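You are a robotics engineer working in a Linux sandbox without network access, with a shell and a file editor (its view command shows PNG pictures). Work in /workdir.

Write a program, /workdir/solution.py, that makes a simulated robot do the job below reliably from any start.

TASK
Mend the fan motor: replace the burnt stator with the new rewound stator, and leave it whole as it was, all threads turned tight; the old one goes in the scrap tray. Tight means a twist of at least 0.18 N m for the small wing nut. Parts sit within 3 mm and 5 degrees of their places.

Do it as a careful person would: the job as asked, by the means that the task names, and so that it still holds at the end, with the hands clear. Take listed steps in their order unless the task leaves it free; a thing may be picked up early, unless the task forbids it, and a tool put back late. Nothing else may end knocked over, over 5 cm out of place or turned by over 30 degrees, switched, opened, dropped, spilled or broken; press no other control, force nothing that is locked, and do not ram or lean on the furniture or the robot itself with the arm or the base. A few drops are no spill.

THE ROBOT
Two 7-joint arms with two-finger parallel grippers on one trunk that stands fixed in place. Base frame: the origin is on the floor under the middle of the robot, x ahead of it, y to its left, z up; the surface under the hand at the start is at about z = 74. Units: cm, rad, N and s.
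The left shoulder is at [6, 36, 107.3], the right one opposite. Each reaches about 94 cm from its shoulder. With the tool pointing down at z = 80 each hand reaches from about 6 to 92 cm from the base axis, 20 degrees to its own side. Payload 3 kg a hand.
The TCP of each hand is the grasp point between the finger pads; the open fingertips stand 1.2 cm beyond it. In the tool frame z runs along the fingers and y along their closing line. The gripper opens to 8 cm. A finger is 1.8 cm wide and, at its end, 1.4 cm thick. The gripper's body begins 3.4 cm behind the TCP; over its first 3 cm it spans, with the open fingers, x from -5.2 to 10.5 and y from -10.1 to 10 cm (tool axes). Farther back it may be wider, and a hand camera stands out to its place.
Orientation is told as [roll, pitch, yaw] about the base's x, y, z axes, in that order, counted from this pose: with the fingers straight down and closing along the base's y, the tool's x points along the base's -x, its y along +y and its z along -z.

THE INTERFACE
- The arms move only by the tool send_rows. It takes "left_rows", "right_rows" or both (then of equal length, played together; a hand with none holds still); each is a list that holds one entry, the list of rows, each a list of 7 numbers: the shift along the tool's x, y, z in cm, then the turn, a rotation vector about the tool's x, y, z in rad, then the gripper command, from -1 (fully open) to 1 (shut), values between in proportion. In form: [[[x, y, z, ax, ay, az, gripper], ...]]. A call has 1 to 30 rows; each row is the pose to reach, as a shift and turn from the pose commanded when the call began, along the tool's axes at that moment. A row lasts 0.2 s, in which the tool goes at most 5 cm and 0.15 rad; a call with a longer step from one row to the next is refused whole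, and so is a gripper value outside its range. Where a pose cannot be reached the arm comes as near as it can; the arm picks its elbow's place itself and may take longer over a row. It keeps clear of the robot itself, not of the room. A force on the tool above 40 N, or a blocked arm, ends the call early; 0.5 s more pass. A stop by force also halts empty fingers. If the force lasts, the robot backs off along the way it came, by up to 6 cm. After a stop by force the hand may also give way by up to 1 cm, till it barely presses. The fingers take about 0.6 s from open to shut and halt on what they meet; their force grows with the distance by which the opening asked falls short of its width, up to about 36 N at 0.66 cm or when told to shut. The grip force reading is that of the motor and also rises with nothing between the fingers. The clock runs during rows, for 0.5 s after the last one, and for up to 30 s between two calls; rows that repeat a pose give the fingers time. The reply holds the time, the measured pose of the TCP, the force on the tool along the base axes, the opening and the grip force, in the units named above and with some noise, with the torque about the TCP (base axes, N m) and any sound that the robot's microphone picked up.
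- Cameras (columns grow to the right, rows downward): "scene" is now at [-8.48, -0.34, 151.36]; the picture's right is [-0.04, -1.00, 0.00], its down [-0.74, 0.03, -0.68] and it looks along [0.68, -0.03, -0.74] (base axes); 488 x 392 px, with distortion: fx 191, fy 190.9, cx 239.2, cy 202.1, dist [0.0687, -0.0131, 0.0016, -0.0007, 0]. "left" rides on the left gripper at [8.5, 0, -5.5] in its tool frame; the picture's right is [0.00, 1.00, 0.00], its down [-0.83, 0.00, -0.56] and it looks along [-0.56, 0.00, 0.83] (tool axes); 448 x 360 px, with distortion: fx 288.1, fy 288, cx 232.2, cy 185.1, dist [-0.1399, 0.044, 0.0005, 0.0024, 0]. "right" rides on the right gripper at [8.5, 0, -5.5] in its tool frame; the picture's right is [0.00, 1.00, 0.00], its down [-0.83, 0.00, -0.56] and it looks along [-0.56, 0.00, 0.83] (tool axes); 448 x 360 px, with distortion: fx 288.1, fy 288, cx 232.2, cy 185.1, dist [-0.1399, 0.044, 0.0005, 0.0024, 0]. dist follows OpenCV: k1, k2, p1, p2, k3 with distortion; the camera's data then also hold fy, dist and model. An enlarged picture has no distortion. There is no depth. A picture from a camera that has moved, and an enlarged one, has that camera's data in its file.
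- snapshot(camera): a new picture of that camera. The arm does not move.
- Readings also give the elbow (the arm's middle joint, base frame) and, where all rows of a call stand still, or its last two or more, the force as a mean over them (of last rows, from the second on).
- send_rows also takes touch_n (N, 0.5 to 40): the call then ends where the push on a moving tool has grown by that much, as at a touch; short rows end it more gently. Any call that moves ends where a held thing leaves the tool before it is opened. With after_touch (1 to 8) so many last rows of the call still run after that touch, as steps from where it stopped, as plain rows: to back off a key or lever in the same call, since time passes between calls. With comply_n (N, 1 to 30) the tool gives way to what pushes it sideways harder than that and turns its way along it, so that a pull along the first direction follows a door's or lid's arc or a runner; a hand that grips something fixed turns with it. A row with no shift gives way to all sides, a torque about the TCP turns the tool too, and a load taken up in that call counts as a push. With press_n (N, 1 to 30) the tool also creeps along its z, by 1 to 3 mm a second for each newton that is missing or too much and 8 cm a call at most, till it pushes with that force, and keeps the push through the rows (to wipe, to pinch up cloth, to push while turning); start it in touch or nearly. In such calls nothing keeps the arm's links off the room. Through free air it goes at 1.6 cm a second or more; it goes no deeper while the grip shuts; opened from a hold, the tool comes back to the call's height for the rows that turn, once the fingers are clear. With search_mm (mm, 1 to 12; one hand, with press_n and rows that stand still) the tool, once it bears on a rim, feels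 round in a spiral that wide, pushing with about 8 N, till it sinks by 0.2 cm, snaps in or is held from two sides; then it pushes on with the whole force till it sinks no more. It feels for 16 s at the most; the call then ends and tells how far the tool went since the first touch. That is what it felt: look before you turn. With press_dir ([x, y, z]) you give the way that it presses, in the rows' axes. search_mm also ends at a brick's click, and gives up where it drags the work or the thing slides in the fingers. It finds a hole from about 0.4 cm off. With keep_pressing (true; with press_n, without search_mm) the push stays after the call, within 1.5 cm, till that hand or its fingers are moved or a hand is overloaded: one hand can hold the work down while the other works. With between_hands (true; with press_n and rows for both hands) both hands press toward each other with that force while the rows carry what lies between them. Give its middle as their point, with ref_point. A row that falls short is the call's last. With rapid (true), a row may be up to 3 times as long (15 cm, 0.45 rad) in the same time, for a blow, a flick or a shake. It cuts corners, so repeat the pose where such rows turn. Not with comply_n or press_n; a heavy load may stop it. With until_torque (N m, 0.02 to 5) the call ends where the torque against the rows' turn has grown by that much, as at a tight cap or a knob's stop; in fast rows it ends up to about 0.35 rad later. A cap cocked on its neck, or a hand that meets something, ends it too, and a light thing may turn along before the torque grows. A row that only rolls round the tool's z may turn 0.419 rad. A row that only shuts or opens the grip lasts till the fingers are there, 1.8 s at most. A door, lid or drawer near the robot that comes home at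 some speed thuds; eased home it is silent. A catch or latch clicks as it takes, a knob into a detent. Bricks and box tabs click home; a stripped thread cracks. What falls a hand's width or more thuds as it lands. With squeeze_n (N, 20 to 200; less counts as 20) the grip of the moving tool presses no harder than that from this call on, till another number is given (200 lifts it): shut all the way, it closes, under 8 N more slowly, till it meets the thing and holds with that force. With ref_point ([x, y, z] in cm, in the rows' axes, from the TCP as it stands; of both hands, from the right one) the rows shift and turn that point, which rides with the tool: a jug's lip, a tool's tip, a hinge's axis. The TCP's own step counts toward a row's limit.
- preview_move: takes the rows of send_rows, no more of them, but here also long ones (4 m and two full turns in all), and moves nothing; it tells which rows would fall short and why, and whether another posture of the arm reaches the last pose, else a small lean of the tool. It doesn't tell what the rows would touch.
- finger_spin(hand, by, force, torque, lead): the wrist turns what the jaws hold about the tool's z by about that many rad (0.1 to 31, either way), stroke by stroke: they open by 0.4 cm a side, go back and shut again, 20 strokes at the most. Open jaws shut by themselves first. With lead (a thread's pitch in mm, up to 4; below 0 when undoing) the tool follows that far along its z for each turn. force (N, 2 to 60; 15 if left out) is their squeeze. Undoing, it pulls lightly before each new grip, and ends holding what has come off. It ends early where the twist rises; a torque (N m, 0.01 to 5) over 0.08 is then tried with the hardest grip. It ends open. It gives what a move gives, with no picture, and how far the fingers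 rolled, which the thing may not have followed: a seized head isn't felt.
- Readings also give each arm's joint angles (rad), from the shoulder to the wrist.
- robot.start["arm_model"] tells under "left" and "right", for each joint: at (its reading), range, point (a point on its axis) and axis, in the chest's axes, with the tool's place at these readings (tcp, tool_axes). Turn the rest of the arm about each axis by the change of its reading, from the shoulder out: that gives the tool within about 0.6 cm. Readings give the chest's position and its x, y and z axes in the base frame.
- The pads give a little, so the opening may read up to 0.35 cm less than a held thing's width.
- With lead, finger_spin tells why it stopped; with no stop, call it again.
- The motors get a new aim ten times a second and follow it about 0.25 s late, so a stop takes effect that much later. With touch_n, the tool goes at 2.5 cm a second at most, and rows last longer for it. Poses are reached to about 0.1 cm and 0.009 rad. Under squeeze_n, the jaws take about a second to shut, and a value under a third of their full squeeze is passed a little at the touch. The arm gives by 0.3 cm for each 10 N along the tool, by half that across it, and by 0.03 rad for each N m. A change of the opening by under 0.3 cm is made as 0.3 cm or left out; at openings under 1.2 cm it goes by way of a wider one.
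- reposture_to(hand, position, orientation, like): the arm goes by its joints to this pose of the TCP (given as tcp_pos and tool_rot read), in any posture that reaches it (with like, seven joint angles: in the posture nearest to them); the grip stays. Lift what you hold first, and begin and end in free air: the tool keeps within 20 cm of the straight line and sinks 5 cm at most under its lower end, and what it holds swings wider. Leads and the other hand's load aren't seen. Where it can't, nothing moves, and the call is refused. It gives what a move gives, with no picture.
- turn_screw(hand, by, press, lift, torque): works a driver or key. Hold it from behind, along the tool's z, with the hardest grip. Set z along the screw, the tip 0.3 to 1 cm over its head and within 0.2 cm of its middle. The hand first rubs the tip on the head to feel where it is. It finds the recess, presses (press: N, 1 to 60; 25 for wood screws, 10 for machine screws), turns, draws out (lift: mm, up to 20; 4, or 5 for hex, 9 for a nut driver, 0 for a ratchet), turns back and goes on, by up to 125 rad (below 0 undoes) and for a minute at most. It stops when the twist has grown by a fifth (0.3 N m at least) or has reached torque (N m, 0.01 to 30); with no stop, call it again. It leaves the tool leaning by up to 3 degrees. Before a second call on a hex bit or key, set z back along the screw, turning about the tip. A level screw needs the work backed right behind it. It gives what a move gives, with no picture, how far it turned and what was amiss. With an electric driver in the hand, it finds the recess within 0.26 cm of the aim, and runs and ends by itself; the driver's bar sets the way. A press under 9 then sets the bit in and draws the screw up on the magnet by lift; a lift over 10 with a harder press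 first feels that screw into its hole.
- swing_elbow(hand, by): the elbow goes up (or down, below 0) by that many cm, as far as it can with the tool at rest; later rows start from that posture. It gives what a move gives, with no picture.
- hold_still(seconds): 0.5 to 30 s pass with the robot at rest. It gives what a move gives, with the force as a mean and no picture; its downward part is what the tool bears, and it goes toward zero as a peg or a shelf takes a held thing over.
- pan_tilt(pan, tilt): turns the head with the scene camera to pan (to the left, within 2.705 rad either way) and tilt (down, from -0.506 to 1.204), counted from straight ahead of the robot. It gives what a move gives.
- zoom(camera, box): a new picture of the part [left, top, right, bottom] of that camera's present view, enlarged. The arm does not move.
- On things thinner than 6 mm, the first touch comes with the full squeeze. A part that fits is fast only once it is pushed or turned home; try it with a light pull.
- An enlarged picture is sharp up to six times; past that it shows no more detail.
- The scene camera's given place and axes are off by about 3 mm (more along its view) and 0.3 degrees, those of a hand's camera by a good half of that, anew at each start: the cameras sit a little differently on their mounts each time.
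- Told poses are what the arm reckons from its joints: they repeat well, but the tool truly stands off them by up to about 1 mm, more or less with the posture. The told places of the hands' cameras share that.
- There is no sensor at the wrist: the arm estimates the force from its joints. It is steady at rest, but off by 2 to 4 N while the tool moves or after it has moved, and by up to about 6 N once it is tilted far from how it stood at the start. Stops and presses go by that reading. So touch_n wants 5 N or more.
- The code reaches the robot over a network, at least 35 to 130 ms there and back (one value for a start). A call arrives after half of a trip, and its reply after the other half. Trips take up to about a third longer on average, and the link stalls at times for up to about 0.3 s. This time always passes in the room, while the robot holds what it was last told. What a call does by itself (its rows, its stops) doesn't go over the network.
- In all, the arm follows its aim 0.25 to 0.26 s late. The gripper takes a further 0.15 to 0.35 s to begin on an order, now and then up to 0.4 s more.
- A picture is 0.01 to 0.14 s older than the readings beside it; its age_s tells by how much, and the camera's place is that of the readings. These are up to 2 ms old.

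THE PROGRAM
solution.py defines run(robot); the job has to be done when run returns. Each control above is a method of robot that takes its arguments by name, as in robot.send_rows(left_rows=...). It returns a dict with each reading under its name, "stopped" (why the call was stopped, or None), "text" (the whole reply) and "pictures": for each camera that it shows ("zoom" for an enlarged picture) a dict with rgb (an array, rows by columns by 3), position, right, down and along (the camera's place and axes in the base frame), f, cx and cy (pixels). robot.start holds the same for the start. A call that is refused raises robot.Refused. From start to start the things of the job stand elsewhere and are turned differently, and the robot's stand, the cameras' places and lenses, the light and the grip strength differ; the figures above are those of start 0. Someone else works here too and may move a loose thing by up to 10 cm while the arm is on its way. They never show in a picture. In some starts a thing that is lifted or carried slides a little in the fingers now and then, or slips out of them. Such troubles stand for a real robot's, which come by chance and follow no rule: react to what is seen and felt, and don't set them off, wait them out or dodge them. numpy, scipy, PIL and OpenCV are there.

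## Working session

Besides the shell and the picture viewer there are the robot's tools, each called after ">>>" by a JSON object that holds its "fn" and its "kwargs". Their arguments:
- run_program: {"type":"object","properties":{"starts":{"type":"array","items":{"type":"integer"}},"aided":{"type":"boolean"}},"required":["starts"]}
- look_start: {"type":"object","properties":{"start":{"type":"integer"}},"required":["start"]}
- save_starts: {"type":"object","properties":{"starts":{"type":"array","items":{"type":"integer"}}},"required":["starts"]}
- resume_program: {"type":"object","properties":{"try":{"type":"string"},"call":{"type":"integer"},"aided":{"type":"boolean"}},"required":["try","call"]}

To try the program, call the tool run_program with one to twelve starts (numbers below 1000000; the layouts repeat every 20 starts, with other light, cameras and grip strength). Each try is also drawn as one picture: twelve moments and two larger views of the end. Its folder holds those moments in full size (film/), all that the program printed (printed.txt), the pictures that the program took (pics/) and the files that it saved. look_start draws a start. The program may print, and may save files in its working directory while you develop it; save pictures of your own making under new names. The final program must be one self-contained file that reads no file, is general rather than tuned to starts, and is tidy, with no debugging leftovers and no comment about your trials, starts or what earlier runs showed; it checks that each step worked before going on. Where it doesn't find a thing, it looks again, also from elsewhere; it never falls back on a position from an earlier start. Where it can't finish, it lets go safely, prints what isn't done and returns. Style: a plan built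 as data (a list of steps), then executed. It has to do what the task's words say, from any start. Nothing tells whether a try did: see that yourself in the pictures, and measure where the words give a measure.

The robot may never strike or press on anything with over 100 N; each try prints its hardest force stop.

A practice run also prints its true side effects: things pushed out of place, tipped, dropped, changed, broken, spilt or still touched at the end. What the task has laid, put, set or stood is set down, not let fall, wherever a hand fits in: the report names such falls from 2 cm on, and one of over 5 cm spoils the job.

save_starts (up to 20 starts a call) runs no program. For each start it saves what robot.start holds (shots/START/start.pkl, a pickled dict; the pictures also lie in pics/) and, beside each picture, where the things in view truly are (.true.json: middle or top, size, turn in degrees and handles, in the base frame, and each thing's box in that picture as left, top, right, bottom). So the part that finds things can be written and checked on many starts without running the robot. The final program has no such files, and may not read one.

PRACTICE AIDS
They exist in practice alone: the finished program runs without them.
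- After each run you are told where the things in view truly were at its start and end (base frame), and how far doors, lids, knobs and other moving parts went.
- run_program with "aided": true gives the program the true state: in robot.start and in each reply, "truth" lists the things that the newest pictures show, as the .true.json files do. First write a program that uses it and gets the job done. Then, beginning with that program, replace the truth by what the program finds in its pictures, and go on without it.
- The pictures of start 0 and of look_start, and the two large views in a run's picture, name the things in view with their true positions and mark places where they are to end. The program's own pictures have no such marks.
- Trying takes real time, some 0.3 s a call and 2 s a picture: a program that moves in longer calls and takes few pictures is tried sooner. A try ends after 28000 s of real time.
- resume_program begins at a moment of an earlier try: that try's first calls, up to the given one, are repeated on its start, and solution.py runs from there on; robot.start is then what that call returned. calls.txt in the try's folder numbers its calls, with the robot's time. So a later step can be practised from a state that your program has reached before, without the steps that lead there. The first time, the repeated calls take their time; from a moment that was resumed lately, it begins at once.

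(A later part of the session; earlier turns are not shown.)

```bash
cd /workdir; cat src/d_job.py | sed -n 1,520p
```

```text
# ---------------------------------------------------------------- the bench

MARGINS = (2.0, 1.2, 0.6, 0.2)
HEAVIEST = 18    # N: more than any one part weighs
STATIONS = ((0, 0), None, (-8, 20), (-8, -20), (14, 8), (-14, 0))


class Bench:
    """Knows where the things are, and moves the hands among them."""

    def __init__(self, robot):
        self.link = Link(robot)
        self.arms = [Arm(self.link, 'left'), Arm(self.link, 'right')]
        self.eyes = {arm: Camera(self.link, arm.side, arm) for arm in self.arms}
        self.head = Camera(self.link, 'scene')
        self.table = 74.0
        self.room = None    # for each cell of AREA, its distance from the bench's edge
        self.things = {}
        self.places = {}    # where the parts belong, in the housing's frame
        self.searches = 0
        self.used = deque(maxlen=6)    # the latest poses in which a fallen thing was taken or let go

    # ---- where things are

    @property
    def housing(self):
        return self.things['housing']

    def add(self, name, kind, pose, mounted=False):
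        self.things[name] = Thing(name, kind, pose, mounted)
        return self.things[name]

    def others(self, thing):
        for arm in self.arms:
            if arm.load:
                arm.load.pose = arm.pose @ arm.hold.inv()
        return [other for other in self.things.values() if other is not thing]

    def terrain(self, margin, without=(), floor=-1.0, berth=0.0, trim=0.0):
        """The things that no hand holds, with the margin round each.

        Loose parts get a further berth. Things that are known only roughly are trimmed.
        """
        left_out = [*without, *(arm.load for arm in self.arms)]
        return Terrain({thing: margin + berth * (thing.name in self.places and not thing.mounted) - trim * (thing.kind not in OUTLINES)
                        for thing in self.things.values() if thing not in left_out}, self.table + floor)

    def place_of(self, thing):
        return self.housing.pose @ self.places[thing.name]

    def note(self, thing, pose, spread):
        """Notes where a thing is. With nothing but the mat under it, it does not stand aslant."""
        free = self.terrain(0.5, [thing]).under(pose @ thing.underside()).max() < self.table
        thing.pose, thing.spread = levelled(thing.kind, pose, free * 20 * DEG), spread

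    def measure(self, arm, thing, spread=None):
        """Measures the thing with that hand's camera. Tells whether it is seen."""
        others = self.others(thing)
        pose = self.eyes[arm].measure(thing.kind, thing.pose, spread or thing.spread, others)
        if pose:
            self.note(thing, pose, RESTING)
        return bool(pose)

    def see_load(self, arm):
        """Measures how the thing sits in the fingers, farther afield while it does not fit well. Tells whether it is seen."""
        thing, others = arm.load, self.others(arm.load)
        least = OUTLINES[thing.kind].least
        best, guess = least, thing.pose
        for spread in (HELD, SLID, SWUNG):
            score, pose = self.eyes[arm].fit(thing.kind, guess, spread, others)
            if score > best:
                best, thing.pose = score + 0.03, pose
            if best > least + 0.12:
                break
        arm.take(thing)
        return best > least

    def check_load(self, arm):
        if not self.see_load(arm):
            raise Trouble(f'the {arm.load.name} is not seen in the fingers')

    def move_motor(self, point, yaw):
        shift = upright(level(point) + up(self.table), yaw) @ upright(self.housing.pose.p, self.housing.pose.yaw).inv()
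        for thing in self.things.values():
            if thing.mounted:
                thing.pose = shift @ thing.pose

    def see_motor(self, arm, spread=CREPT):
        """Measures the motor, which may creep in its cradle, by its cover or else by its housing."""
        part = self.things['cover'] if self.things['cover'].mounted else self.housing
        pose = self.eyes[arm].measure(part.kind, self.place_of(part), spread, self.others(part))
        if not pose:
            raise Trouble('the motor is not seen')
        self.move_motor(pose.p, pose.yaw)

    def inspect(self, thing, spread=None):
        """Measures a thing from above, or looks for it."""
        for _ in range(3):
            if self.measure(self.look_over(thing.pose.p, 27), thing, spread):
                return
            self.find(thing)
        raise Trouble(f'the {thing.name} is not seen from above')

    # ---- searching

    def look_over(self, point, height):
        """Brings a free hand's camera over the point, or as near as it gets. Tells the arm."""
        for arm in sorted(self.arms, key=lambda arm: norm(arm.shoulder - point)):
            x, y = np.clip(point[0], 36, 70), np.clip(point[1] * arm.sign + 4, -12, 50) * arm.sign
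            pose = hand_pose((x, y, self.table + height), arm.sign * 90 * DEG, 40 * DEG)
            if not arm.load and self.reaches(arm, [pose]):
                self.travel(arm, pose, 8)
                return arm
        raise Trouble('no hand can look there')

    def oddities(self, camera, known):
        """The camera's view of the bench, and the cells that show neither the mat nor a known thing."""
        view = camera.look(AREA[::20, ::20].reshape(-1, 3) + up(self.table))
        shown, mat = bare_mat(view, AREA + up(self.table))
        if self.room is None:
            self.room = bench_of(mat)
        odd = shown & ~mat & (self.room > 1.5)
        screens = [(t.pose, [(x, y, radius, -2, top) for x, y, radius, top in t.shape.columns]) for t in known]
        odd[odd] = ~screened(AREA[odd] + up(self.table), view.pose.p, screens + view.screens, 0.55)
        return view, odd

    def nooks(self, thing):
        """Points on and close round the things near this one's last place, each at the height of what is there."""
        floors = cv2.morphologyEx(self.terrain(0, [thing], 0).under(AREA), cv2.MORPH_OPEN, np.ones((9, 9)))
        near = (self.terrain(4.5, [thing], 0).under(AREA) > self.table + 0.1) & (norm(AREA - level(thing.pose.p)) < 17)
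        return (AREA + floors[..., None] * up(1))[::12, ::12][near[::12, ::12]]

    def sightings(self, camera, thing, support):
        """Scored poses in which the camera sees such a thing: on the open mat, in its place, and on or by other things."""
        others, extent = self.others(thing), OUTLINES[thing.kind].extent
        reach = 0.6 * extent + 1.5
        view, odd = self.oddities(camera, [other for other in others if other.kind in OUTLINES])

        def spotted(points, count):
            points = sorted(filter(view.shows, points), key=lambda point: norm(level(point - thing.pose.p)))
            return (camera.spot(thing.kind, point, reach, self.table, self.room, others) for point in points[:count])

        blots = blobs(odd, 0.45 * extent, reach)
        yield from spotted([view.ground(view.project(point + up(self.table)), self.table + support) for point in blots], 8)
        if thing.name in self.places:
            way, floor = (thing.shape.entry - thing.shape.seat) / 2, (thing.pose @ OUTLINES[thing.kind].points)[:, 2].min()
            yield camera.fit(thing.kind, self.place_of(thing).moved(up(way)), Spread(max(extent / 2, 0.8), way + 0.5, 12, 180), others)
            yield from spotted([level(thing.pose.p) + up(max(floor, self.table)), *self.nooks(thing)], 30)

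    def lookouts(self, thing, camera):
        """That camera as it stands, then cameras over the thing's last place, in the head and round about. No two searches look alike."""
        if camera:
            yield camera
        self.searches += 1
        point = thing.pose.p + 4 * toward(2.4 * self.searches)
        for station in STATIONS:
            if station is None:
                self.clear_hands()
            yield self.eyes[self.look_over(point + (*station, 0), 30)] if station else self.head

    def may_lie(self, thing, pose):
        """Whether the thing can be there: not where its twin is, and on the bench if it is big and has fallen over."""
        outline, twins = OUTLINES[thing.kind], [other.pose for other in self.others(thing) if other.kind == thing.kind]
        if not outline.small and pose.tilt > 75 * DEG and abs((pose @ outline.points)[:, 2].min() - self.table) > 1.5:
            return False
        return all(norm(level(pose @ outline.middle - twin @ outline.middle)) > 0.8 * outline.extent for twin in twins)

    def find(self, thing, camera=None, support=0.0):
        """Looks for the thing. A faint likeness of a part counts only once other views have shown no better one."""
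        outline = OUTLINES[thing.kind]
        best, pose, doubt = outline.least, None, 0.1 * (thing.name in self.places)
        for camera in self.lookouts(thing, camera):
            for score, option in self.sightings(camera, thing, support):
                if score > best and self.may_lie(thing, option):
                    best, pose = score, option
                if best > outline.least + 0.2 - doubt / 2:
                    break
            if pose and best > outline.least + doubt:
                return self.note_find(thing, pose)
            doubt = max(doubt - 0.05, 0)
        raise Trouble(f'the {thing.name} is not to be seen')

    def note_find(self, thing, pose):
        period = OUTLINES[thing.kind].period
        if pose.tilt < 30 * DEG and period:
            pose = pose @ upright(up(0), wrap(pose.yaw, thing.pose.yaw, period) - pose.yaw)
        self.note(thing, pose, ROUGH)
        if thing.name in self.places:
            thing.mounted = norm(level(pose.p - self.place_of(thing).p)) < 0.6 and pose.tilt < 20 * DEG

    # ---- moving about

    def other(self, arm):
        return self.arms[arm is self.arms[0]]

    def travel(self, arm, goal, opening=None):
        """Goes to the goal, no higher over the things than it has to."""
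        if goal is not arm.home:
            self.rest(self.other(arm))
        points, headroom = hand_points(max(arm.width, opening or 0)), 2.2
        if arm.load:
            points = np.vstack([points, arm.hold.inv() @ arm.load.underside()])
            headroom = 1.2 + arm.load.shape.radius * np.sin(arm.load.pose.tilt)    # a tilted load may swing down
        terrain = self.terrain(1.2, berth=0 if arm.load else 6)
        route = arm.route(arm.pose, goal)
        need = np.array([pose.p[2] + terrain.overlap(pose @ points) + headroom for pose in route])
        apart = abs(np.arange(len(route))[:, None] - np.arange(len(route)))
        heights = (need - 0.8 * np.maximum(apart - 4, 0)).max(1)
        route = [pose.moved(up(max(height - pose.p[2], 0))) for pose, height in zip(route, heights)]
        if route[0].p[2] > arm.pose.p[2] + 0.3:
            arm.go(route[0], 2.5)
        if opening is not None:
            arm.opening = opening
        arm.follow(route[2:-1:2] + route[-1:], 3.5)
        if route[-1].p[2] > goal.p[2] + 0.1 and goal is not arm.home:
            arm.go(goal, 1.5)

    def rest(self, arm):
        if norm(level(arm.pose.p - arm.home.p)) > 3 or arm.pose.p[2] < arm.home.p[2] - 3 or arm.pose.gap(arm.home)[1] > 0.2:
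            self.travel(arm, arm.home)
            arm.unwind()

    def clear_hands(self):
        for arm in self.arms:
            self.rest(arm)

    def reaches(self, arm, poses):
        self.rest(self.other(arm))
        if abs(arm.joints[2]) > 1.6 and not arm.load:
            self.rest(arm)
        return arm.reaches(poses)

    def effort(self, arm, pose):
        """How awkward the pose is for the arm."""
        leaning = pose.R[2, 2] > -0.87 and pose.R[2, 0] > 0
        yaw = arm.yaw_of(pose) * arm.sign / DEG
        awkward = abs(yaw - 90) / 45 if leaning else abs(yaw + 30) / 135
        stretch = norm(level(pose.p - arm.shoulder))
        if abs(yaw + 50) > 174 or stretch > 80 or pose.p[1] * arm.sign < -28:
            return np.inf
        if awkward > 1.01:
            awkward = 2.5 if -0.97 < pose.R[2, 2] < -0.75 else np.inf
        wrist = pose @ up(-21)
        cramped, far_out = max(32 - norm(level(wrist - arm.shoulder)), 0), max(abs(wrist[1]) - 52, 0)
        return awkward ** 2 + stretch / 30 + cramped / 2 + far_out / 4

    def grips(self, thing):
        """Ways to hold the thing: arms, with tool poses in the thing's own frame."""
        shape = thing.shape
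        yaws = shape.grip_yaws or np.arange(0, 360, 10) * DEG - thing.pose.yaw
        return [(arm, hand_pose(shape.grip, yaw, shape.lean)) for arm in self.arms for yaw in yaws]

    def crowding(self, thing):
        """A function that rates a pose of the hand, opened for that thing, by how near it comes to the other things."""
        hand, terrains = hand_points(thing.shape.opening), [self.terrain(margin, [thing]) for margin in MARGINS]
        return lambda pose: next((0.3 * k * k for k, terrain in enumerate(terrains) if terrain.clearance(pose, hand) > MARGINS[k] / 2), np.inf)

    def choose(self, thing, targets, ways):
        """An arm, a hold and one of the targets, with room for the hand at both ends. None if there is no such way."""
        crowding, options, best = self.crowding(thing), [], []
        for arm, hold in ways:
            start = 0 if arm.load else self.effort(arm, thing.pose @ hold) + crowding(thing.pose @ hold)
            if start < np.inf:
                options += [(start + cost + self.effort(arm, target @ hold), arm, hold, target) for cost, target in targets]
        for cost, arm, hold, target in sorted(options, key=first):
            if cost >= (best[-1][0] if len(best) == 80 else np.inf):
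                break
            best = sorted(best + [(cost + crowding(target @ hold), arm, hold, target)], key=first)[:80]
        for cost, arm, hold, target in best[:3] + best[3::6]:
            source, goal = thing.pose @ hold, target @ hold
            if cost < np.inf and self.reaches(arm, [source.moved(up(8)), source, source.moved(up(8)), goal.moved(up(8)), goal]):
                return arm, hold, target
        return None

    def free_points(self, thing):
        """Points on the mat with their costs, which grow with the way from the motor and near the edge and other things."""
        radius = thing.shape.radius
        heights = self.terrain(0, [thing]).under(AREA) - self.table
        to_any, to_tall = (depth_within(heights < height) for height in (0, 4.5))
        costs = norm(AREA - level(self.place_of(thing).p)) / 20
        for distance, wanted in ((self.room, 16), (to_any - radius, 7), (to_tall, 12)):
            costs += (np.maximum(wanted - distance, 0) / 5) ** 2
        usable = (to_any > radius + 1.2) & (self.room > radius + 1)
        usable, costs, points = (grid[::7, ::7] for grid in (usable, costs, AREA + up(self.table)))
        return sorted(zip(costs[usable], points[usable]), key=first)[:120]

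    def spots(self, thing):
        return [(cost + abs(turn) / 3, upright(point, thing.pose.yaw + turn))
                for cost, point in self.free_points(thing) for turn in np.arange(-90, 91, 30) * DEG]

    def seats(self, thing):
        """The place where the thing is to end, in each of the turns that it may have there."""
        place = upright(self.things['tray'].pose.p + up(0.4)) if thing.name == 'burnt stator' else self.place_of(thing)
        turns = [0.0] if thing.kind in ('cover', 'capacitor') else np.arange(-180, 180, 15) * DEG
        return [(0.0, place.turned(turn)) for turn in turns]

    # ---- taking and setting down

    def hover(self, thing):
        """How far over its hold a thing is looked at."""
        if thing.mounted and thing.shape.lean:
            return self.table + 18.5 - thing.pose.p[2] - thing.shape.grip[2]
        return {'nut': 4.5, 'cover': 9.0}.get(thing.kind, 6.5)

    def look_down_on(self, arm, thing, hold):
        """Hovers over the hold and measures the thing from there. Tells whether it lies as was thought."""
        before = thing.pose
        self.travel(arm, (thing.pose @ hold).moved(up(self.hover(thing))), thing.shape.opening)
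        if not self.measure(arm, thing):
            self.find(thing, self.eyes[arm])
            return False
        far, bent = before.gap(thing.pose)
        return far < 1.2 and bent < 10 * DEG

    def way_for(self, thing, targets):
        """An arm, a hold and one of the targets. A thing that lies badly for that is first set right."""
        for _ in range(6):
            way = thing.pose.tilt < 40 * DEG and self.choose(thing, targets(thing), self.grips(thing))
            if way:
                return way
            if not thing.mounted:
                self.set_right(thing)
        raise Trouble(f'no hand has room to move the {thing.name}')

    def approach(self, thing, targets):
        """Brings a hand over the thing, ready to take it to one of the targets."""
        for _ in range(4):
            arm, hold, target = self.way_for(thing, targets)
            if self.look_down_on(arm, thing, hold):
                return arm, hold, target
        raise Trouble(f'the {thing.name} does not lie ready to be taken')

    def grasp(self, arm, thing, hold):
        def pose():
            held = thing.pose @ hold
            return hand_pose(held.p, held.yaw, thing.shape.lean) if thing.pose.tilt < 6 * DEG else held

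        touched = arm.go(pose().moved(up(2.2)), 0.5, touch_n=12)
        if not (touched or thing.mounted or self.measure(arm, thing)):
            self.find(thing)
            raise Trouble(f'the {thing.name} was no longer under the hand')
        if touched or arm.follow([pose().moved(up(2.2)), pose().moved(up(0.25))], 0.5, touch_n=12):
            raise Trouble(f'the fingers met something at the {thing.name}')
        self.shut_on(arm, thing, pose())

    def shut_on(self, arm, thing, pose, any_width=False):
        arm.settle(pose, 0.07)
        arm.set_fingers(0)
        if not (self.grips_now(arm, thing) or any_width and arm.width > 0.15):
            raise Trouble(f'the fingers missed the {thing.name}')
        arm.take(thing)

    def grips_now(self, arm, thing):
        return abs(arm.width - thing.shape.grip_width) < 0.3

    def lift(self, arm):
        """Draws the load straight up, off whatever it sits on."""
        thing, start = arm.load, arm.pose
        clear = self.table + thing.shape.entry + 0.8 - (start @ arm.hold.inv()).p[2] if thing.mounted else 3.0
        if arm.go(start.moved(up(0.8)), 0.3, touch_n=12 if thing.kind == 'nut' else 35):
            self.let_go(arm)
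            raise Trouble(f'the {thing.name} does not come free')
        arm.go(start.moved(up(max(clear, 1.5))), 1.2)
        if arm.force[2] < -HEAVIEST:
            self.touch_down(arm, start)
            self.let_go(arm)
            raise Trouble(f'something came up with the {thing.name}')
        thing.mounted = False

    def pick_up(self, arm, thing, hold):
        self.grasp(arm, thing, hold)
        self.lift(arm)
        self.check_load(arm)

    def release(self, arm):
        """Lets the load go and rises. Tells whether it is seen where it was left."""
        thing = arm.load
        thing.pose, arm.load = arm.pose @ arm.hold.inv(), None
        arm.set_fingers(thing.shape.opening)
        arm.shift(up(self.hover(thing)))
        return self.measure(arm, thing)

    def touch_down(self, arm, goal):
        """Lowers the hand to the goal, or till it is sure to bear on something."""
        for newtons in (6, 9, 12):
            arm.go(goal.moved(up(-0.6)), 0.2, touch_n=newtons)
            if arm.pose.p[2] < goal.p[2] + 0.35:
                return

    def set_down(self, arm, target):
        thing = arm.load
        self.travel(arm, (target @ arm.hold).moved(up(1.5)))
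        self.see_load(arm)
        goal = target @ arm.hold
        goal = goal.moved(up(max(self.table + tip_depth(goal) - goal.p[2], 0)))
        arm.go(goal.moved(up(0.8)), 0.7)
        self.touch_down(arm, goal)
        if not self.release(arm):
            self.find(thing, self.eyes[arm])

    def target_for_load(self, arm, targets):
        way = self.choose(arm.load, targets(arm.load), [(arm, arm.hold)])
        return way and way[2]

    def lay_aside(self, arm):
        target = arm.load.pose.tilt < 20 * DEG and self.target_for_load(arm, self.spots)
        if not target:
            return self.tip_up(arm)
        self.set_down(arm, target)

    # ---- a thing that has fallen over, or lies too close to another

    def first_with_room(self, thing, options):
        """Of options (cost, arm, tool pose, opening), the best for which the hand has room and reach. Those used lately are left out."""
        options, tried = sorted((option for option in options if option[0] < np.inf), key=first), list(self.used)
        for terrain in (self.terrain(0.2, [thing], 0.15, trim=trim) for trim in (0, 1.2, 2.4)):
            for _, arm, pose, opening in options:
                if len(tried) > 40 or any(arm is other and norm(pose.p - old.p) < 2 and pose.gap(old)[1] < 17 * DEG for other, old in tried):
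                    continue
                if terrain.clearance(pose, hand_points(opening)) > 0:
                    if self.reaches(arm, [pose.moved(up(8)), pose]):
                        return arm, pose, opening
                    tried.append((arm, pose))
        self.used.clear()
        raise Trouble(f'no hand has room to set the {thing.name} right')

    def rim_grips(self, stator):
        """Holds on the top of a fallen stator's disc. They serve only to carry it to where there is room at its shaft."""
        axis, upward = stator.pose.R[:, 2], level(stator.pose.R[2])
        for arm, way in product(self.arms, (-90, 90)):
            pose = hand_pose(stator.pose @ (up(2.2) + 3.9 * upward / norm(upward)), np.arctan2(axis[1], axis[0]) + way * DEG)
            yield 40 + self.effort(arm, pose), arm, pose, 6.5

    def odd_grips(self, thing):
        """Holds with a level closing line, down to what the thing lies on. Those cost least in which it can best be stood up."""
        points, (wings, _, axis) = thing.pose @ OUTLINES[thing.kind].points, thing.pose.R.T
        waist, floor = thing.pose @ vec(*(thing.shape.waist or thing.shape.grip)), points[:, 2].min()
        across = np.cross(up(1), axis) if abs(axis[2]) < 0.9 else wings
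        if thing.kind == 'stator' and axis[2] < 0:
            yield from self.rim_grips(thing)
        for turn, lean, aside in product(np.arange(0, 360, 15) * DEG, np.arange(-30, 50, 10) * DEG, np.arange(-2, 2.1, 0.4)):
            yaw = np.arctan2(across[1], across[0]) + turn
            pose = hand_pose(waist + aside * toward(yaw), yaw, lean)
            pose = pose.moved(up(max(floor + tip_depth(pose) + 0.05 - waist[2], 0)))
            (x, y, z), (off, _, ahead) = (pose.inv() @ points).T, pose.inv() @ waist
            y, between_pads = y[(abs(x) < 1.1) & (z < TIP)], (abs(x) < 0.7) & (z < TIP - 0.2)
            in_palm = (z < np.where(abs(x) < 3, -3, -4)) & (x > -5.8)
            if between_pads.sum() > min(0.08 * len(points), 15) and np.ptp(y) < 6.8 and not in_palm.any():
                pose = pose.moved(pose.R[:, 1] * (y.min() + y.max()) / 2)
                top = pose.R.T @ axis
                lean_back = np.clip(np.arctan2(top[0], -top[2]), -30 * DEG, 50 * DEG)
                tilt_left = np.arccos(np.clip(top @ (np.sin(lean_back), 0, -np.cos(lean_back)), -1, np.cos(15 * DEG)))
                cost = 10 * tilt_left + 2 * abs(lean) + 6 * abs(top[1]) + abs(np.sin(2 * turn)) + 3 * abs(off) + 3 * max(ahead - 0.7, 0)
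                for arm in self.arms:
                    yield cost + self.effort(arm, pose), arm, pose, np.ptp(y) + 1.2

    def set_right(self, thing):
        """Takes the thing any way that there is room for, and stands it on a free spot."""
        arm, pose, _ = self.first_with_room(thing, self.odd_grips(thing))
        if not self.look_down_on(arm, thing, thing.pose.inv() @ pose):
            return
        arm, pose, opening = self.first_with_room(thing, self.odd_grips(thing))
        self.used.append((arm, pose))
        self.travel(arm, pose.moved(up(self.hover(thing))), opening)
        arm.go(pose.moved(up(2.2)), 0.5, touch_n=12)
        arm.settle(pose.moved(up(2.0)), 0.07)
        if pose.p[2] - tip_depth(pose) < self.table + 0.3:
            self.touch_down(arm, pose)
            arm.ease()
        else:
            arm.go(pose, 0.3, touch_n=8)
        self.shut_on(arm, thing, arm.pose, any_width=True)
        self.lift(arm)
        self.see_load(arm)
        self.tip_up(arm)

    def tip_up(self, arm):
        """Sets the load down as nearly upright as the hand can lean, on a free spot from which it can go to its seat."""
        thing, crowding, options = arm.load, self.crowding(arm.load), []
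        onward = [(hand, hold) for hand, hold in self.grips(thing)[::1 if thing.shape.grip_yaws else 3]
                  if any(self.effort(hand, seat @ hold) < np.inf for _, seat in self.seats(thing))]
        for (cost, point), yaw in product(self.free_points(thing)[:90:3], np.arange(-135, 136, 45) * DEG):
            poses = [hand_pose(point, yaw, lean * DEG) for lean in range(-40, 61, 5)]
            lying = [pose @ arm.hold.inv() for pose in poses]
            standing = upright(point, min(lying, key=lambda pose: pose.tilt).yaw)
            cost += min([9, *(self.effort(hand, standing @ hold) + crowding(standing @ hold) for hand, hold in onward)])
            for pose, turned in zip(poses, lying):
                pose = pose.moved(up(max(point[2] - (turned @ OUTLINES[thing.kind].points)[:, 2].min(), tip_depth(pose))))
                options.append((cost + 12 * max(turned.tilt, 8 * DEG) + abs(pose.R[2, 0]) + self.effort(arm, pose), arm, pose, arm.width + 1.5))
        _, goal, opening = self.first_with_room(thing, options)
        self.used.append((arm, goal))
        self.travel(arm, goal.moved(up(2)))
        self.touch_down(arm, goal)
        thing.pose, arm.load = arm.pose @ arm.hold.inv(), None
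        arm.set_fingers(min(opening, 8))
        arm.shift(up(6))
        arm.set_fingers(8)
        self.find(thing, self.eyes[arm])

    # ---- after a mishap

    def let_go(self, arm):
        """Opens the fingers a little and draws the hand up."""
        if arm.load:
            arm.load.pose, arm.load = arm.pose @ arm.hold.inv(), None
        arm.ease()
        arm.set_fingers(min(arm.width + 1.5, 8))
        arm.shift(up(3), slack=4)

    def free_hands(self):
        """Sets down what is held, and tells what was lost."""
        lost = []
        for arm in self.arms:
            thing = arm.load
            if thing and arm.width < 0.12:
                lost.append(thing)
            elif thing and not (thing.kind == 'bearing' and thing.mounted and thing.pose.p[2] < self.table + thing.shape.entry - 0.3):
                self.lift(arm)
                self.lay_aside(arm)
            if arm.pose.gap(arm.home)[0] > 3:
```

```bash
cd /workdir; cat src/d_job.py | sed -n 520,1013p
```

```text
            if arm.pose.gap(arm.home)[0] > 3:
                self.let_go(arm)
        return lost

    def recover(self):
        for thing in self.free_hands():
            self.find(thing)
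            if thing.name == 'burnt stator':
                self.inspect(self.things['tray'], FLAT)


# ---------------------------------------------------------------- the job

NUTS = ('first nut', 'second nut', 'third nut')
SWING, RUN_UP = 95 * DEG, 24 * DEG
CRANK_GAP, CRANK_HEIGHT = 1.2, 1.9
DEEP_GRIP = 1.05


class Job(Bench):
    def __init__(self, robot):
        super().__init__(robot)
        self.turns = dict.fromkeys(NUTS, 0.0)    # how far each nut is off its seat

    # ---- looking round

    def prepare(self):
        for arm in self.arms:
            self.eyes[arm].calibrate()
            arm.shift(up(max(arm.home.p[2] - arm.pose.p[2], 0)))
        self.clear_hands()

    def discover(self, name, kind, support):
        """Finds a thing that has not been seen yet, resting that high over the bench."""
        thing = Thing(name, kind, upright((55, 0, self.table)))
        self.things.pop(name, None)
        self.clear_hands()
        self.find(thing, self.head, support)
        return self.add(name, kind, upright(level(thing.pose.p) + up(self.table + support), thing.pose.yaw))

    def survey_motor(self):
        self.things, self.places = {'leaflet': self.things['leaflet']}, {}
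        cover = self.discover('cover', 'cover', SHAPES['cover'].seat)
        arm = self.look_over(cover.pose.p, 23)
        if not self.measure(arm, cover, Spread(2.5, 2.0, 1, 60)):
            raise Trouble('the cover is not seen from above')
        self.table = cover.pose.p[2] - cover.shape.seat
        motor = upright(level(cover.pose.p) + up(self.table), wrap(cover.pose.yaw, 0, 120 * DEG))
        parts = {'housing': 'housing', 'burnt stator': 'stator', 'bearing': 'bearing', 'thrust ring': 'ring', 'cover': 'cover',
                 'capacitor': 'capacitor', **dict.fromkeys(NUTS, 'nut')}
        for name, kind in parts.items():
            aside = STUD_RADIUS * toward(STUD_ANGLES[NUTS.index(name)]) if kind == 'nut' else 0
            self.places[name] = upright(aside + up(SHAPES[kind].seat))
            self.add(name, kind, motor @ self.places[name], True).spread = RESTING
        capacitor = self.things['capacitor']
        guesses = [capacitor.pose.turned(turn * DEG) for turn in range(0, 360, 30)]
        score, capacitor.pose = max((self.eyes[arm].fit('capacitor', guess, RESTING, self.others(capacitor)) for guess in guesses), key=first)
        if score < OUTLINES['capacitor'].least:
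            raise Trouble('the capacitor is not seen')

    def survey_bench(self):
        self.places.pop('rewound stator', None)
        tray, stator = self.discover('tray', 'tray', 0.0), self.discover('rewound stator', 'stator', 1.0)
        self.inspect(tray, FLAT)
        self.inspect(stator)
        if stator.pose.p[2] > self.table + 0.9:
            self.add('block', 'block', upright(level(stator.pose.p) + up(self.table)))
        self.clear_hands()
        self.places['rewound stator'] = self.places['burnt stator']
        for number, point in enumerate(blobs(self.oddities(self.head, self.others(None))[1], 4, 2)):
            self.add(f'lump {number}', 'lump', upright(point + up(self.table)))

    def note_turn(self, name):
        """Notes from close by which way a part points, so as to put it back the same way."""
        thing = self.things[name]
        self.approach(thing, self.spots)
        self.places[name] = upright(self.places[name].p, thing.pose.yaw - self.housing.pose.yaw)

    # ---- the wing nuts

    def nut_hand(self, nut):
        """An arm, and the yaw at which its fingers close along the rim of the cover at that stud."""
        place = self.place_of(nut)
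        outward = np.arctan2(*(place.p - self.housing.pose.p)[1::-1])
        options = []
        for arm in self.arms:
            for middle in (outward, outward + np.pi):
                poses = [self.wrench_pose(place, middle + turn) for turn in (0, -SWING, SWING)]
                efforts = [self.effort(arm, pose) for pose in poses]
                if max(efforts) < np.inf and abs(arm.yaw_of(poses[0]) - arm.middle_yaw) + SWING + RUN_UP < np.pi:
                    options.append((efforts[0] / 4 + norm(level(place.p - arm.shoulder)) / 10, arm, middle, poses))
        for _, arm, middle, poses in sorted(options, key=first):
            if self.reaches(arm, poses):
                return arm, middle
        raise Trouble(f'no hand can work the {nut.name}')

    def see_stud(self, arm, nut, kind, guess, spread, others):
        """Measures a nut or its bare stud, and learns from it how the motor is turned."""
        pose = self.eyes[arm].measure(kind, guess, spread, others)
        if pose:
            motor = self.housing.pose
            self.move_motor(motor.p, motor.yaw + np.cross(self.place_of(nut).p - motor.p, pose.p - motor.p)[2] / STUD_RADIUS ** 2)
        return pose

    def see_nut(self, arm, nut, middle):
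        """Measures a nut on its stud, from a side that shows its wings, and tells how high it sits."""
        heading, turns = nut.pose.yaw, self.turns[nut.name]
        for yaw in sorted(middle + vec(0, -55, 55) * DEG, key=lambda yaw: max(abs(np.cos(yaw - heading)), 0.6)):
            self.travel(arm, hand_pose(self.place_of(nut).p + up(6.2), yaw), nut.shape.opening)
            self.see_motor(arm, SHIFTED)
            pose = self.see_stud(arm, nut, 'nut', upright(self.place_of(nut).p + up(PITCH * turns), heading), SPUN, self.others(nut))
            if pose:
                nut.pose = pose
                self.turns[nut.name] = min(turns + wrap(pose.yaw - heading, 0, np.pi) / (2 * np.pi), THREAD) if turns else 0.0
                return pose.p[2] - self.table
        expected = self.place_of(nut).p
        self.see_motor(self.look_over(self.housing.pose.p, 23), TURNED)
        if norm(self.place_of(nut).p - expected) < 0.7:
            self.find(nut)
        raise Trouble(f'the {nut.name} is not seen on its stud')

    def crank(self, arm, nut, yaw, angle):
        """Runs the nut along its thread, with the shut fingers circling the stud behind a wing."""
        way, stud = np.sign(angle), nut.pose.p
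        wing = wrap(nut.pose.yaw, 0, np.pi)
        start, end = wing - way * 90 * DEG, wing + angle - way * 60 * DEG
        path = []
        for phase in np.linspace(start, end, int(abs(end - start) / (30 * DEG)) + 2):
            radii = np.linspace(1, 3.2, 111)
            beyond = np.maximum(radii[:, None] * abs(toward(phase - yaw))[:2] - (0.9, 1.4), 0)
            radius = radii[np.argmax(norm(beyond) >= CRANK_GAP)]
            rise = NUT_SEAT + PITCH * np.clip(self.turns[nut.name] + (phase - start) / (2 * np.pi), 0, THREAD)
            path.append(hand_pose(level(stud) + radius * toward(phase) + up(self.table + rise + CRANK_HEIGHT), yaw))
        arm.opening = 0
        arm.go(path[0].moved(up(4.5)))
        arm.go(path[0], 1.2)
        self.turns[nut.name] = min(self.turns[nut.name] + angle / (2 * np.pi), THREAD)
        nut.pose = upright(level(stud) + up(path[-1].p[2] - CRANK_HEIGHT), wing + angle)
        arm.follow(path[1:] + [path[-1], path[-1].moved(up(2))])

    def wrench_pose(self, nut_pose, yaw):
        """The fingers flat on the wings, with the hand leaning outward so that it swings over the shaft."""
        outward = level(nut_pose.p - self.housing.pose.p)
        lean = spin(8 * DEG * np.cross(up(1), outward / norm(outward)))
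        return Pose(nut_pose.p + up(1.3), lean) @ hand_pose(up(0.85), yaw)

    def wrench(self, name, angle, step, limit=np.inf):
        """Turns the nut in steps, by that angle or till the twist reaches the limit. Tells whether it did reach it."""
        nut, way = self.things[name], np.sign(angle)
        arm, middle = self.nut_hand(nut)
        self.see_nut(arm, nut, middle)
        idle, twists, rest = [], [], abs(angle)
        while rest > 0:
            yaw = wrap(nut.pose.yaw, middle - way * (SWING - 90 * DEG), np.pi)
            grip = self.wrench_pose(nut.pose, yaw)
            if not idle:
                for share in np.linspace(1, 0, 4):
                    pose = self.wrench_pose(nut.pose, yaw + way * share * RUN_UP).moved(up(2 + 1.5 * share))
                    arm.follow(arm.route(arm.pose, pose, 4, 8 * DEG)[1:])
                    idle.append(arm.twist)
            arm.follow(arm.route(arm.pose, grip, 0.8, 8 * DEG)[1:])
            arm.settle(grip, 0.07)
            arm.set_fingers(0)
            if not 0.15 < arm.width < 1.0:
                raise Trouble(f'the fingers do not lie flat on the {name}')
            stroke = min(rest, SWING - way * (yaw - middle))
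            for turn in np.linspace(0, stroke, max(int(np.ceil(stroke / step - 0.01)), 1) + 1)[1:]:
                pose = self.wrench_pose(nut.pose, yaw + way * turn)
                arm.follow(arm.route(arm.pose, pose, 1, 8 * DEG)[1:] + [pose])
                twists.append(-way * (arm.twist - np.mean(idle)))
                tight = twists[-1] > limit + 0.25 or sum(twists[-3:]) > 3 * limit
                if tight:
                    break
            nut.pose = upright(nut.pose.p, yaw + way * turn)
            self.turns[name] += way * turn / (2 * np.pi)
            arm.set_fingers(nut.shape.opening)
            rest = 0 if tight else rest - stroke
        arm.shift(up(2.5))
        return tight

    def slacken(self, name):
        self.wrench(name, 120 * DEG, 60 * DEG)

    def unscrew(self, name):
        nut = self.things[name]
        if not nut.mounted:
            return self.take_off(name)
        arm, middle = self.nut_hand(nut)
        height = self.see_nut(arm, nut, middle)
        for _ in range(3):
            turns = np.ceil(max(THREAD - self.turns[name], (NUT_FREE - height) / PITCH, 2))
            self.crank(arm, nut, middle, 2 * np.pi * turns + (middle + 78 * DEG - nut.pose.yaw) % np.pi)
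            height = self.see_nut(arm, nut, middle)
            yaw = wrap(nut.pose.yaw + 90 * DEG, middle, np.pi)
            if height > NUT_FREE - 0.2 and abs(yaw - middle) < 60 * DEG:
                self.pick_up(arm, nut, nut.pose.inv() @ hand_pose(nut.pose @ vec(*nut.shape.grip), yaw))
                return self.lay_aside(arm)
        raise Trouble(f'the {name} does not come up its stud')

    def start_nut(self, nut, middle):
        """Sets the nut on the end of its stud."""
        def on_stud(_):
            return [(0.0, upright(self.place_of(nut).p + up(NUT_FREE - NUT_SEAT), middle + turn * DEG)) for turn in (-145, 35)]

        arm, hold, target = self.approach(nut, on_stud)
        self.pick_up(arm, nut, hold)
        height = self.table + STUD_TOP + 0.5
        self.travel(arm, upright(level(target.p) + up(height + 2), target.yaw) @ arm.hold)
        self.see_motor(arm, SHIFTED)
        arm.go(upright(level(self.place_of(nut).p) + up(height + 0.7), target.yaw) @ arm.hold, 1.0)
        stud = self.see_stud(arm, nut, 'stud', self.place_of(nut), Spread(1.0, 0.15, 0.5, 0), [nut])
        if not stud:
            raise Trouble(f'the stud for the {nut.name} is not seen')
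        seat = upright(level(stud.p) + up(target.p[2]), target.yaw)
        self.line_up(arm, seat, height)
        nut.mounted, self.turns[nut.name] = True, THREAD
        self.lower_onto(arm, seat, 0.1)
        self.release(arm)

    def screw_on(self, name):
        """Puts the nut on and runs it down onto the cover."""
        nut = self.things[name]
        arm, middle = self.nut_hand(nut)
        if not nut.mounted:
            self.start_nut(nut, middle)
        if self.turns[name] > 1:
            if self.see_nut(arm, nut, middle) > NUT_FREE + 0.25:
                nut.mounted = False
                raise Trouble(f'the {name} does not sit on its stud')
            self.crank(arm, nut, middle, -2 * np.pi * (self.turns[name] - 0.5))
        self.wrench(name, -2 * np.pi * max(self.turns[name] - 0.03, 0.02), 25 * DEG, 0.2)

    def tighten(self, name):
        if not self.wrench(name, -6 * np.pi, 6 * DEG, 0.3):
            raise Trouble(f'the {name} does not come tight')
        if self.things[name].pose.p[2] > self.table + NUT_SEAT + 0.35:
            raise Trouble(f'the {name} is tight above its seat')

    # ---- the bearing

    def slide(self, arm, bearing, poses, **options):
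        """Moves the bearing along the shaft, and sees how far it has followed the fingers."""
        arm.load = None
        try:
            stopped = arm.send(poses, **options)
        except Trouble:
            stopped = True
        if self.grips_now(arm, bearing):
            bearing.pose = upright((arm.pose @ arm.hold.inv()).p, bearing.pose.yaw)
        if not self.measure(arm, bearing, SLIDING):
            raise Trouble('the bearing is not seen on the shaft')
        arm.hold = bearing.pose.inv() @ arm.pose
        return stopped

    def regrip(self, arm, bearing, height):
        arm.ease()
        arm.set_fingers(bearing.shape.opening)
        self.shut_on(arm, bearing, hand_pose(bearing.pose.p + up(height), arm.pose.yaw, LEAN))

    def stator_hangs(self, arm):
        """Whether the stator has come up with the bearing: as felt, and as seen while the shaft's end is in view."""
        seat = self.place_of(self.things['burnt stator'])
        if abs(arm.force[2]) > 4.5 or not 8 < arm.pose.p[2] - seat.p[2] < SHAFT_TOP:
            return arm.force[2] < -4.5
        pose = self.eyes[arm].measure('shaft', seat, SHAFT, [])
        return not pose or pose.p[2] > seat.p[2] + 0.4

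    def draw_up(self, arm, bearing):
        """Works the bearing up with quick twists to and fro, under which it drags with less than the stator's weight."""
        axis, yaw = level(arm.pose.p), arm.pose.yaw
        for _ in range(60):
            start = hand_pose(axis + up(arm.pose.p[2]), yaw, LEAN)
            turns = [12 * DEG, -12 * DEG] * 13 + [0, 0]
            self.slide(arm, bearing, [start.moved(up(0.025 * k)).turned(turn) for k, turn in enumerate(turns)], rapid=True)
            for _ in range(40):
                if not self.stator_hangs(arm):
                    break
                self.slide(arm, bearing, [arm.pose.moved(up(-0.12))])
            if self.grips_now(arm, bearing) and bearing.pose.p[2] > self.table + bearing.shape.entry + 0.3:
                bearing.mounted = False
                return arm.take(bearing)
            if not self.grips_now(arm, bearing) or arm.hold.p[2] > DEEP_GRIP + 0.4:
                self.regrip(arm, bearing, DEEP_GRIP)
        raise Trouble('the bearing does not come off')

    def pull_off(self, name):
        """Takes the bearing deep between the fingers, from a side that leaves room for twisting between the studs."""
        bearing = self.things[name]
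        if not bearing.mounted:
            return self.take_off(name)
        self.see_motor(self.look_over(bearing.pose.p, 21))
        terrain = self.terrain(1.2, [bearing, self.things['burnt stator'], self.housing])
        for arm in sorted(self.arms, key=lambda arm: norm(arm.shoulder - bearing.pose.p)):
            pull = hand_pose(bearing.pose.p + up(DEEP_GRIP), self.housing.pose.yaw + arm.sign * 86 * DEG, LEAN)
            swung = [pull.turned(turn * DEG) for turn in (-12, 0, 12)]
            if all(terrain.overlap(pose @ HAND_BODY) < 0 for pose in swung) and self.reaches(arm, [pull.moved(up(8)), *swung]):
                break
        else:
            raise Trouble('no hand has room at the bearing')
        hold = bearing.pose.inv() @ pull
        if not self.look_down_on(arm, bearing, hold):
            raise Trouble('the bearing is not where it was')
        self.grasp(arm, bearing, hold)
        self.draw_up(arm, bearing)
        self.lay_aside(arm)

    def start_bearing(self, bearing):
        """Gets the bearing onto the end of the shaft, or a new hold on it where it is on already."""
        if bearing.mounted:
            arm, hold, _ = self.approach(bearing, self.seats)
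            self.grasp(arm, bearing, hold)
            return arm
        arm, _ = self.bring_over_seat(bearing)
        top = self.table + bearing.shape.entry
        arm.shift(up(-1.3), 0.25, touch_n=7)
        if (arm.pose @ arm.hold.inv()).p[2] > top - 0.25:
            arm.press(12, 3, search_mm=3)
        self.check_load(arm)
        if bearing.pose.p[2] > top - 0.25:
            raise Trouble('the bearing does not start on the shaft')
        return arm

    def push_on(self, name):
        """Fits the bearing, which drags on the shaft all the way down."""
        bearing = self.things[name]
        arm = self.start_bearing(bearing)
        seat, axis = self.place_of(bearing).p[2], level(arm.pose.p)
        for _ in range(16):
            before = bearing.pose.p[2]
            goal = Pose(axis + up(arm.pose.p[2] - min(before - seat + 0.7, 1.4)), arm.pose.R)
            stopped = self.slide(arm, bearing, arm.route(arm.pose, goal, 0.4)[1:], touch_n=float(np.clip(28 - arm.force[2], 8, 28)))
            if bearing.pose.p[2] < seat + 0.25 and (stopped or bearing.pose.p[2] > before - 0.1):
                break
            if not self.grips_now(arm, bearing) or arm.hold.p[2] < 1.2:
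                self.regrip(arm, bearing, bearing.shape.grip[2])
        arm.ease()
        arm.take(bearing)
        self.leave_seated(arm)

    # ---- the other parts

    def take_off(self, name, gap=5.5):
        """Lays a part aside. One that has come to lie low, and that far from the motor's axis, may stay there."""
        thing = self.things[name]
        away = norm(level(thing.pose.p - self.housing.pose.p)) - thing.shape.radius
        if thing.mounted or away < gap or thing.pose.p[2] > self.table + 7:
            arm, hold, _ = self.approach(thing, self.spots)
            self.pick_up(arm, thing, hold)
            self.lay_aside(arm)

    def move_clear(self, name):
        """Fetches a part that lies close by the motor, while the open motor leaves the most room for that."""
        self.take_off(name, 13)

    def scrap(self, name):
        stator, tray = self.things[name], self.things['tray']
        arm, hold, target = self.approach(stator, self.seats)
        self.pick_up(arm, stator, hold)
        for _ in range(3):
            self.travel(arm, (target @ arm.hold).moved(up(4.5)))
            if not self.measure(arm, tray, FLAT):
                self.find(tray)
            if norm(level(tray.pose.p - target.p)) < 0.8:
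                break
            target = self.target_for_load(arm, self.seats)
            if not target:
                raise Trouble('the hand has no room over the tray')
        self.set_down(arm, target)
        if norm(level(stator.pose.p - tray.pose.p)) > 3.5 or stator.pose.p[2] > self.table + 1.5:
            raise Trouble('the burnt stator is not in the tray')

    def see_axis(self, arm, thing, pose):
        """Measures the bore or the shaft that the thing is to go to, with the hand turned as it will be then."""
        self.travel(arm, Pose(level(pose.p) + up(self.table + 21), pose.R))
        self.see_motor(arm)
        if thing.kind == 'stator':
            return self.housing.pose.p
        shaft = self.eyes[arm].measure('shaft', self.place_of(self.things['rewound stator']), SHAFT, [])
        if not shaft:
            raise Trouble('the shaft is not seen')
        return shaft @ up(SHAFT_TOP)

    def line_up(self, arm, seat, height):
        """Holds the load upright and right over its seat."""
        for _ in range(3):
            goal = Pose(level(seat.p) + up(height), seat.R) @ arm.hold
            arm.go(goal, 1.0)
            arm.settle(goal)
            self.check_load(arm)
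            if norm(level(arm.load.pose.p - seat.p)) < 0.06 and arm.load.pose.gap(seat)[1] < 0.7 * DEG:
                return

    def lower_onto(self, arm, seat, depth):
        """Lowers the load to that height over its seat, feeling for the way in where it meets a rim."""
        for newtons in (10, 12, 16, None):
            short = (arm.pose @ arm.hold.inv()).p[2] - seat.p[2] - depth
            arm.shift(up(-short - 0.25), 0.35, touch_n=7)
            if (arm.pose @ arm.hold.inv()).p[2] < seat.p[2] + depth + 0.2:
                return
            if newtons:
                arm.press(newtons, 3, search_mm=3)
                self.check_load(arm)
        raise Trouble(f'the {arm.load.name} does not go home')

    def bring_over_seat(self, thing):
        arm, hold, target = self.way_for(thing, self.seats)
        axis = self.see_axis(arm, thing, target @ hold)
        arm, hold, target = self.approach(thing, self.seats)
        self.pick_up(arm, thing, hold)
        seat = upright(level(axis) + up(target.p[2]), target.yaw)
        height = self.table + thing.shape.entry + 0.5
        self.travel(arm, Pose(level(seat.p) + up(height + 0.7), seat.R) @ arm.hold)
        self.line_up(arm, seat, height)
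        thing.mounted = True
        return arm, seat

    def leave_seated(self, arm):
        """Lets the load go, and checks that it sits in its place."""
        thing = arm.load
        if not self.release(arm):
            raise Trouble(f'the {thing.name} is not seen in the motor')
        off = thing.pose.p - self.place_of(thing).p
        if abs(off[2]) > 0.3 or norm(level(off)) > 0.5 or thing.pose.tilt > 3 * DEG:
            raise Trouble(f'the {thing.name} does not sit in its place')

    def fit(self, name):
        thing = self.things[name]
        if thing.mounted:
            self.take_off(name)
        arm, seat = self.bring_over_seat(thing)
        self.lower_onto(arm, seat, 0)
        self.leave_seated(arm)

    def lower_loads(self):
        """Sets whatever is still held straight down."""
        for arm in self.arms:
            if arm.load:
                arm.shift(up(self.table - arm.pose.p[2]), 0.5, touch_n=10)
                self.let_go(arm)


# ---------------------------------------------------------------- the plan

PLAN = [
    (Job.prepare,),
    (Job.discover, 'leaflet', 'leaflet', 0.0),
    (Job.survey_motor,),
    (Job.survey_bench,),
    (Job.note_turn, 'capacitor'),
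    (Job.take_off, 'capacitor'),
    *[(Job.slacken, NUTS[k]) for k in (1, 0, 2)],
    *[(Job.unscrew, NUTS[k]) for k in (2, 0, 1)],
    (Job.take_off, 'cover'),
    (Job.take_off, 'thrust ring'),
    (Job.pull_off, 'bearing'),
    (Job.scrap, 'burnt stator'),
    (Job.fit, 'rewound stator'),
    (Job.push_on, 'bearing'),
    (Job.fit, 'thrust ring'),
    *[(Job.move_clear, name) for name in (*NUTS, 'capacitor')],
    (Job.fit, 'cover'),
    *[(Job.screw_on, NUTS[k]) for k in (1, 0, 2)],
    *[(Job.tighten, NUTS[k]) for k in (2, 0, 1, 1, 0, 2)],
    (Job.fit, 'capacitor'),
    (Job.clear_hands,),
]
STAND_DOWN = [(Job.free_hands,), (Job.lower_loads,), (Job.clear_hands,)]


def title(step):
    return ' '.join([step[0].__name__.replace('_', ' '), *step[1:2]])


def attempt(job, step, tries=9):
    for number in range(tries):
        try:
            if number:
                job.recover()
            step[0](job, *step[1:])
            return True
        except (Trouble, ValueError, IndexError, cv2.error) as trouble:
            print(f'{title(step)}: {trouble}')
    return False


def run(robot):
    job = Job(robot)
    for number, step in enumerate(PLAN):
        if not attempt(job, step):
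            for last_step in STAND_DOWN:
                attempt(job, last_step, 1)
            print('Not done: ' + '; '.join(title(step) for step in PLAN[number:]))
            return
        print(f'done: {title(step)}')
```

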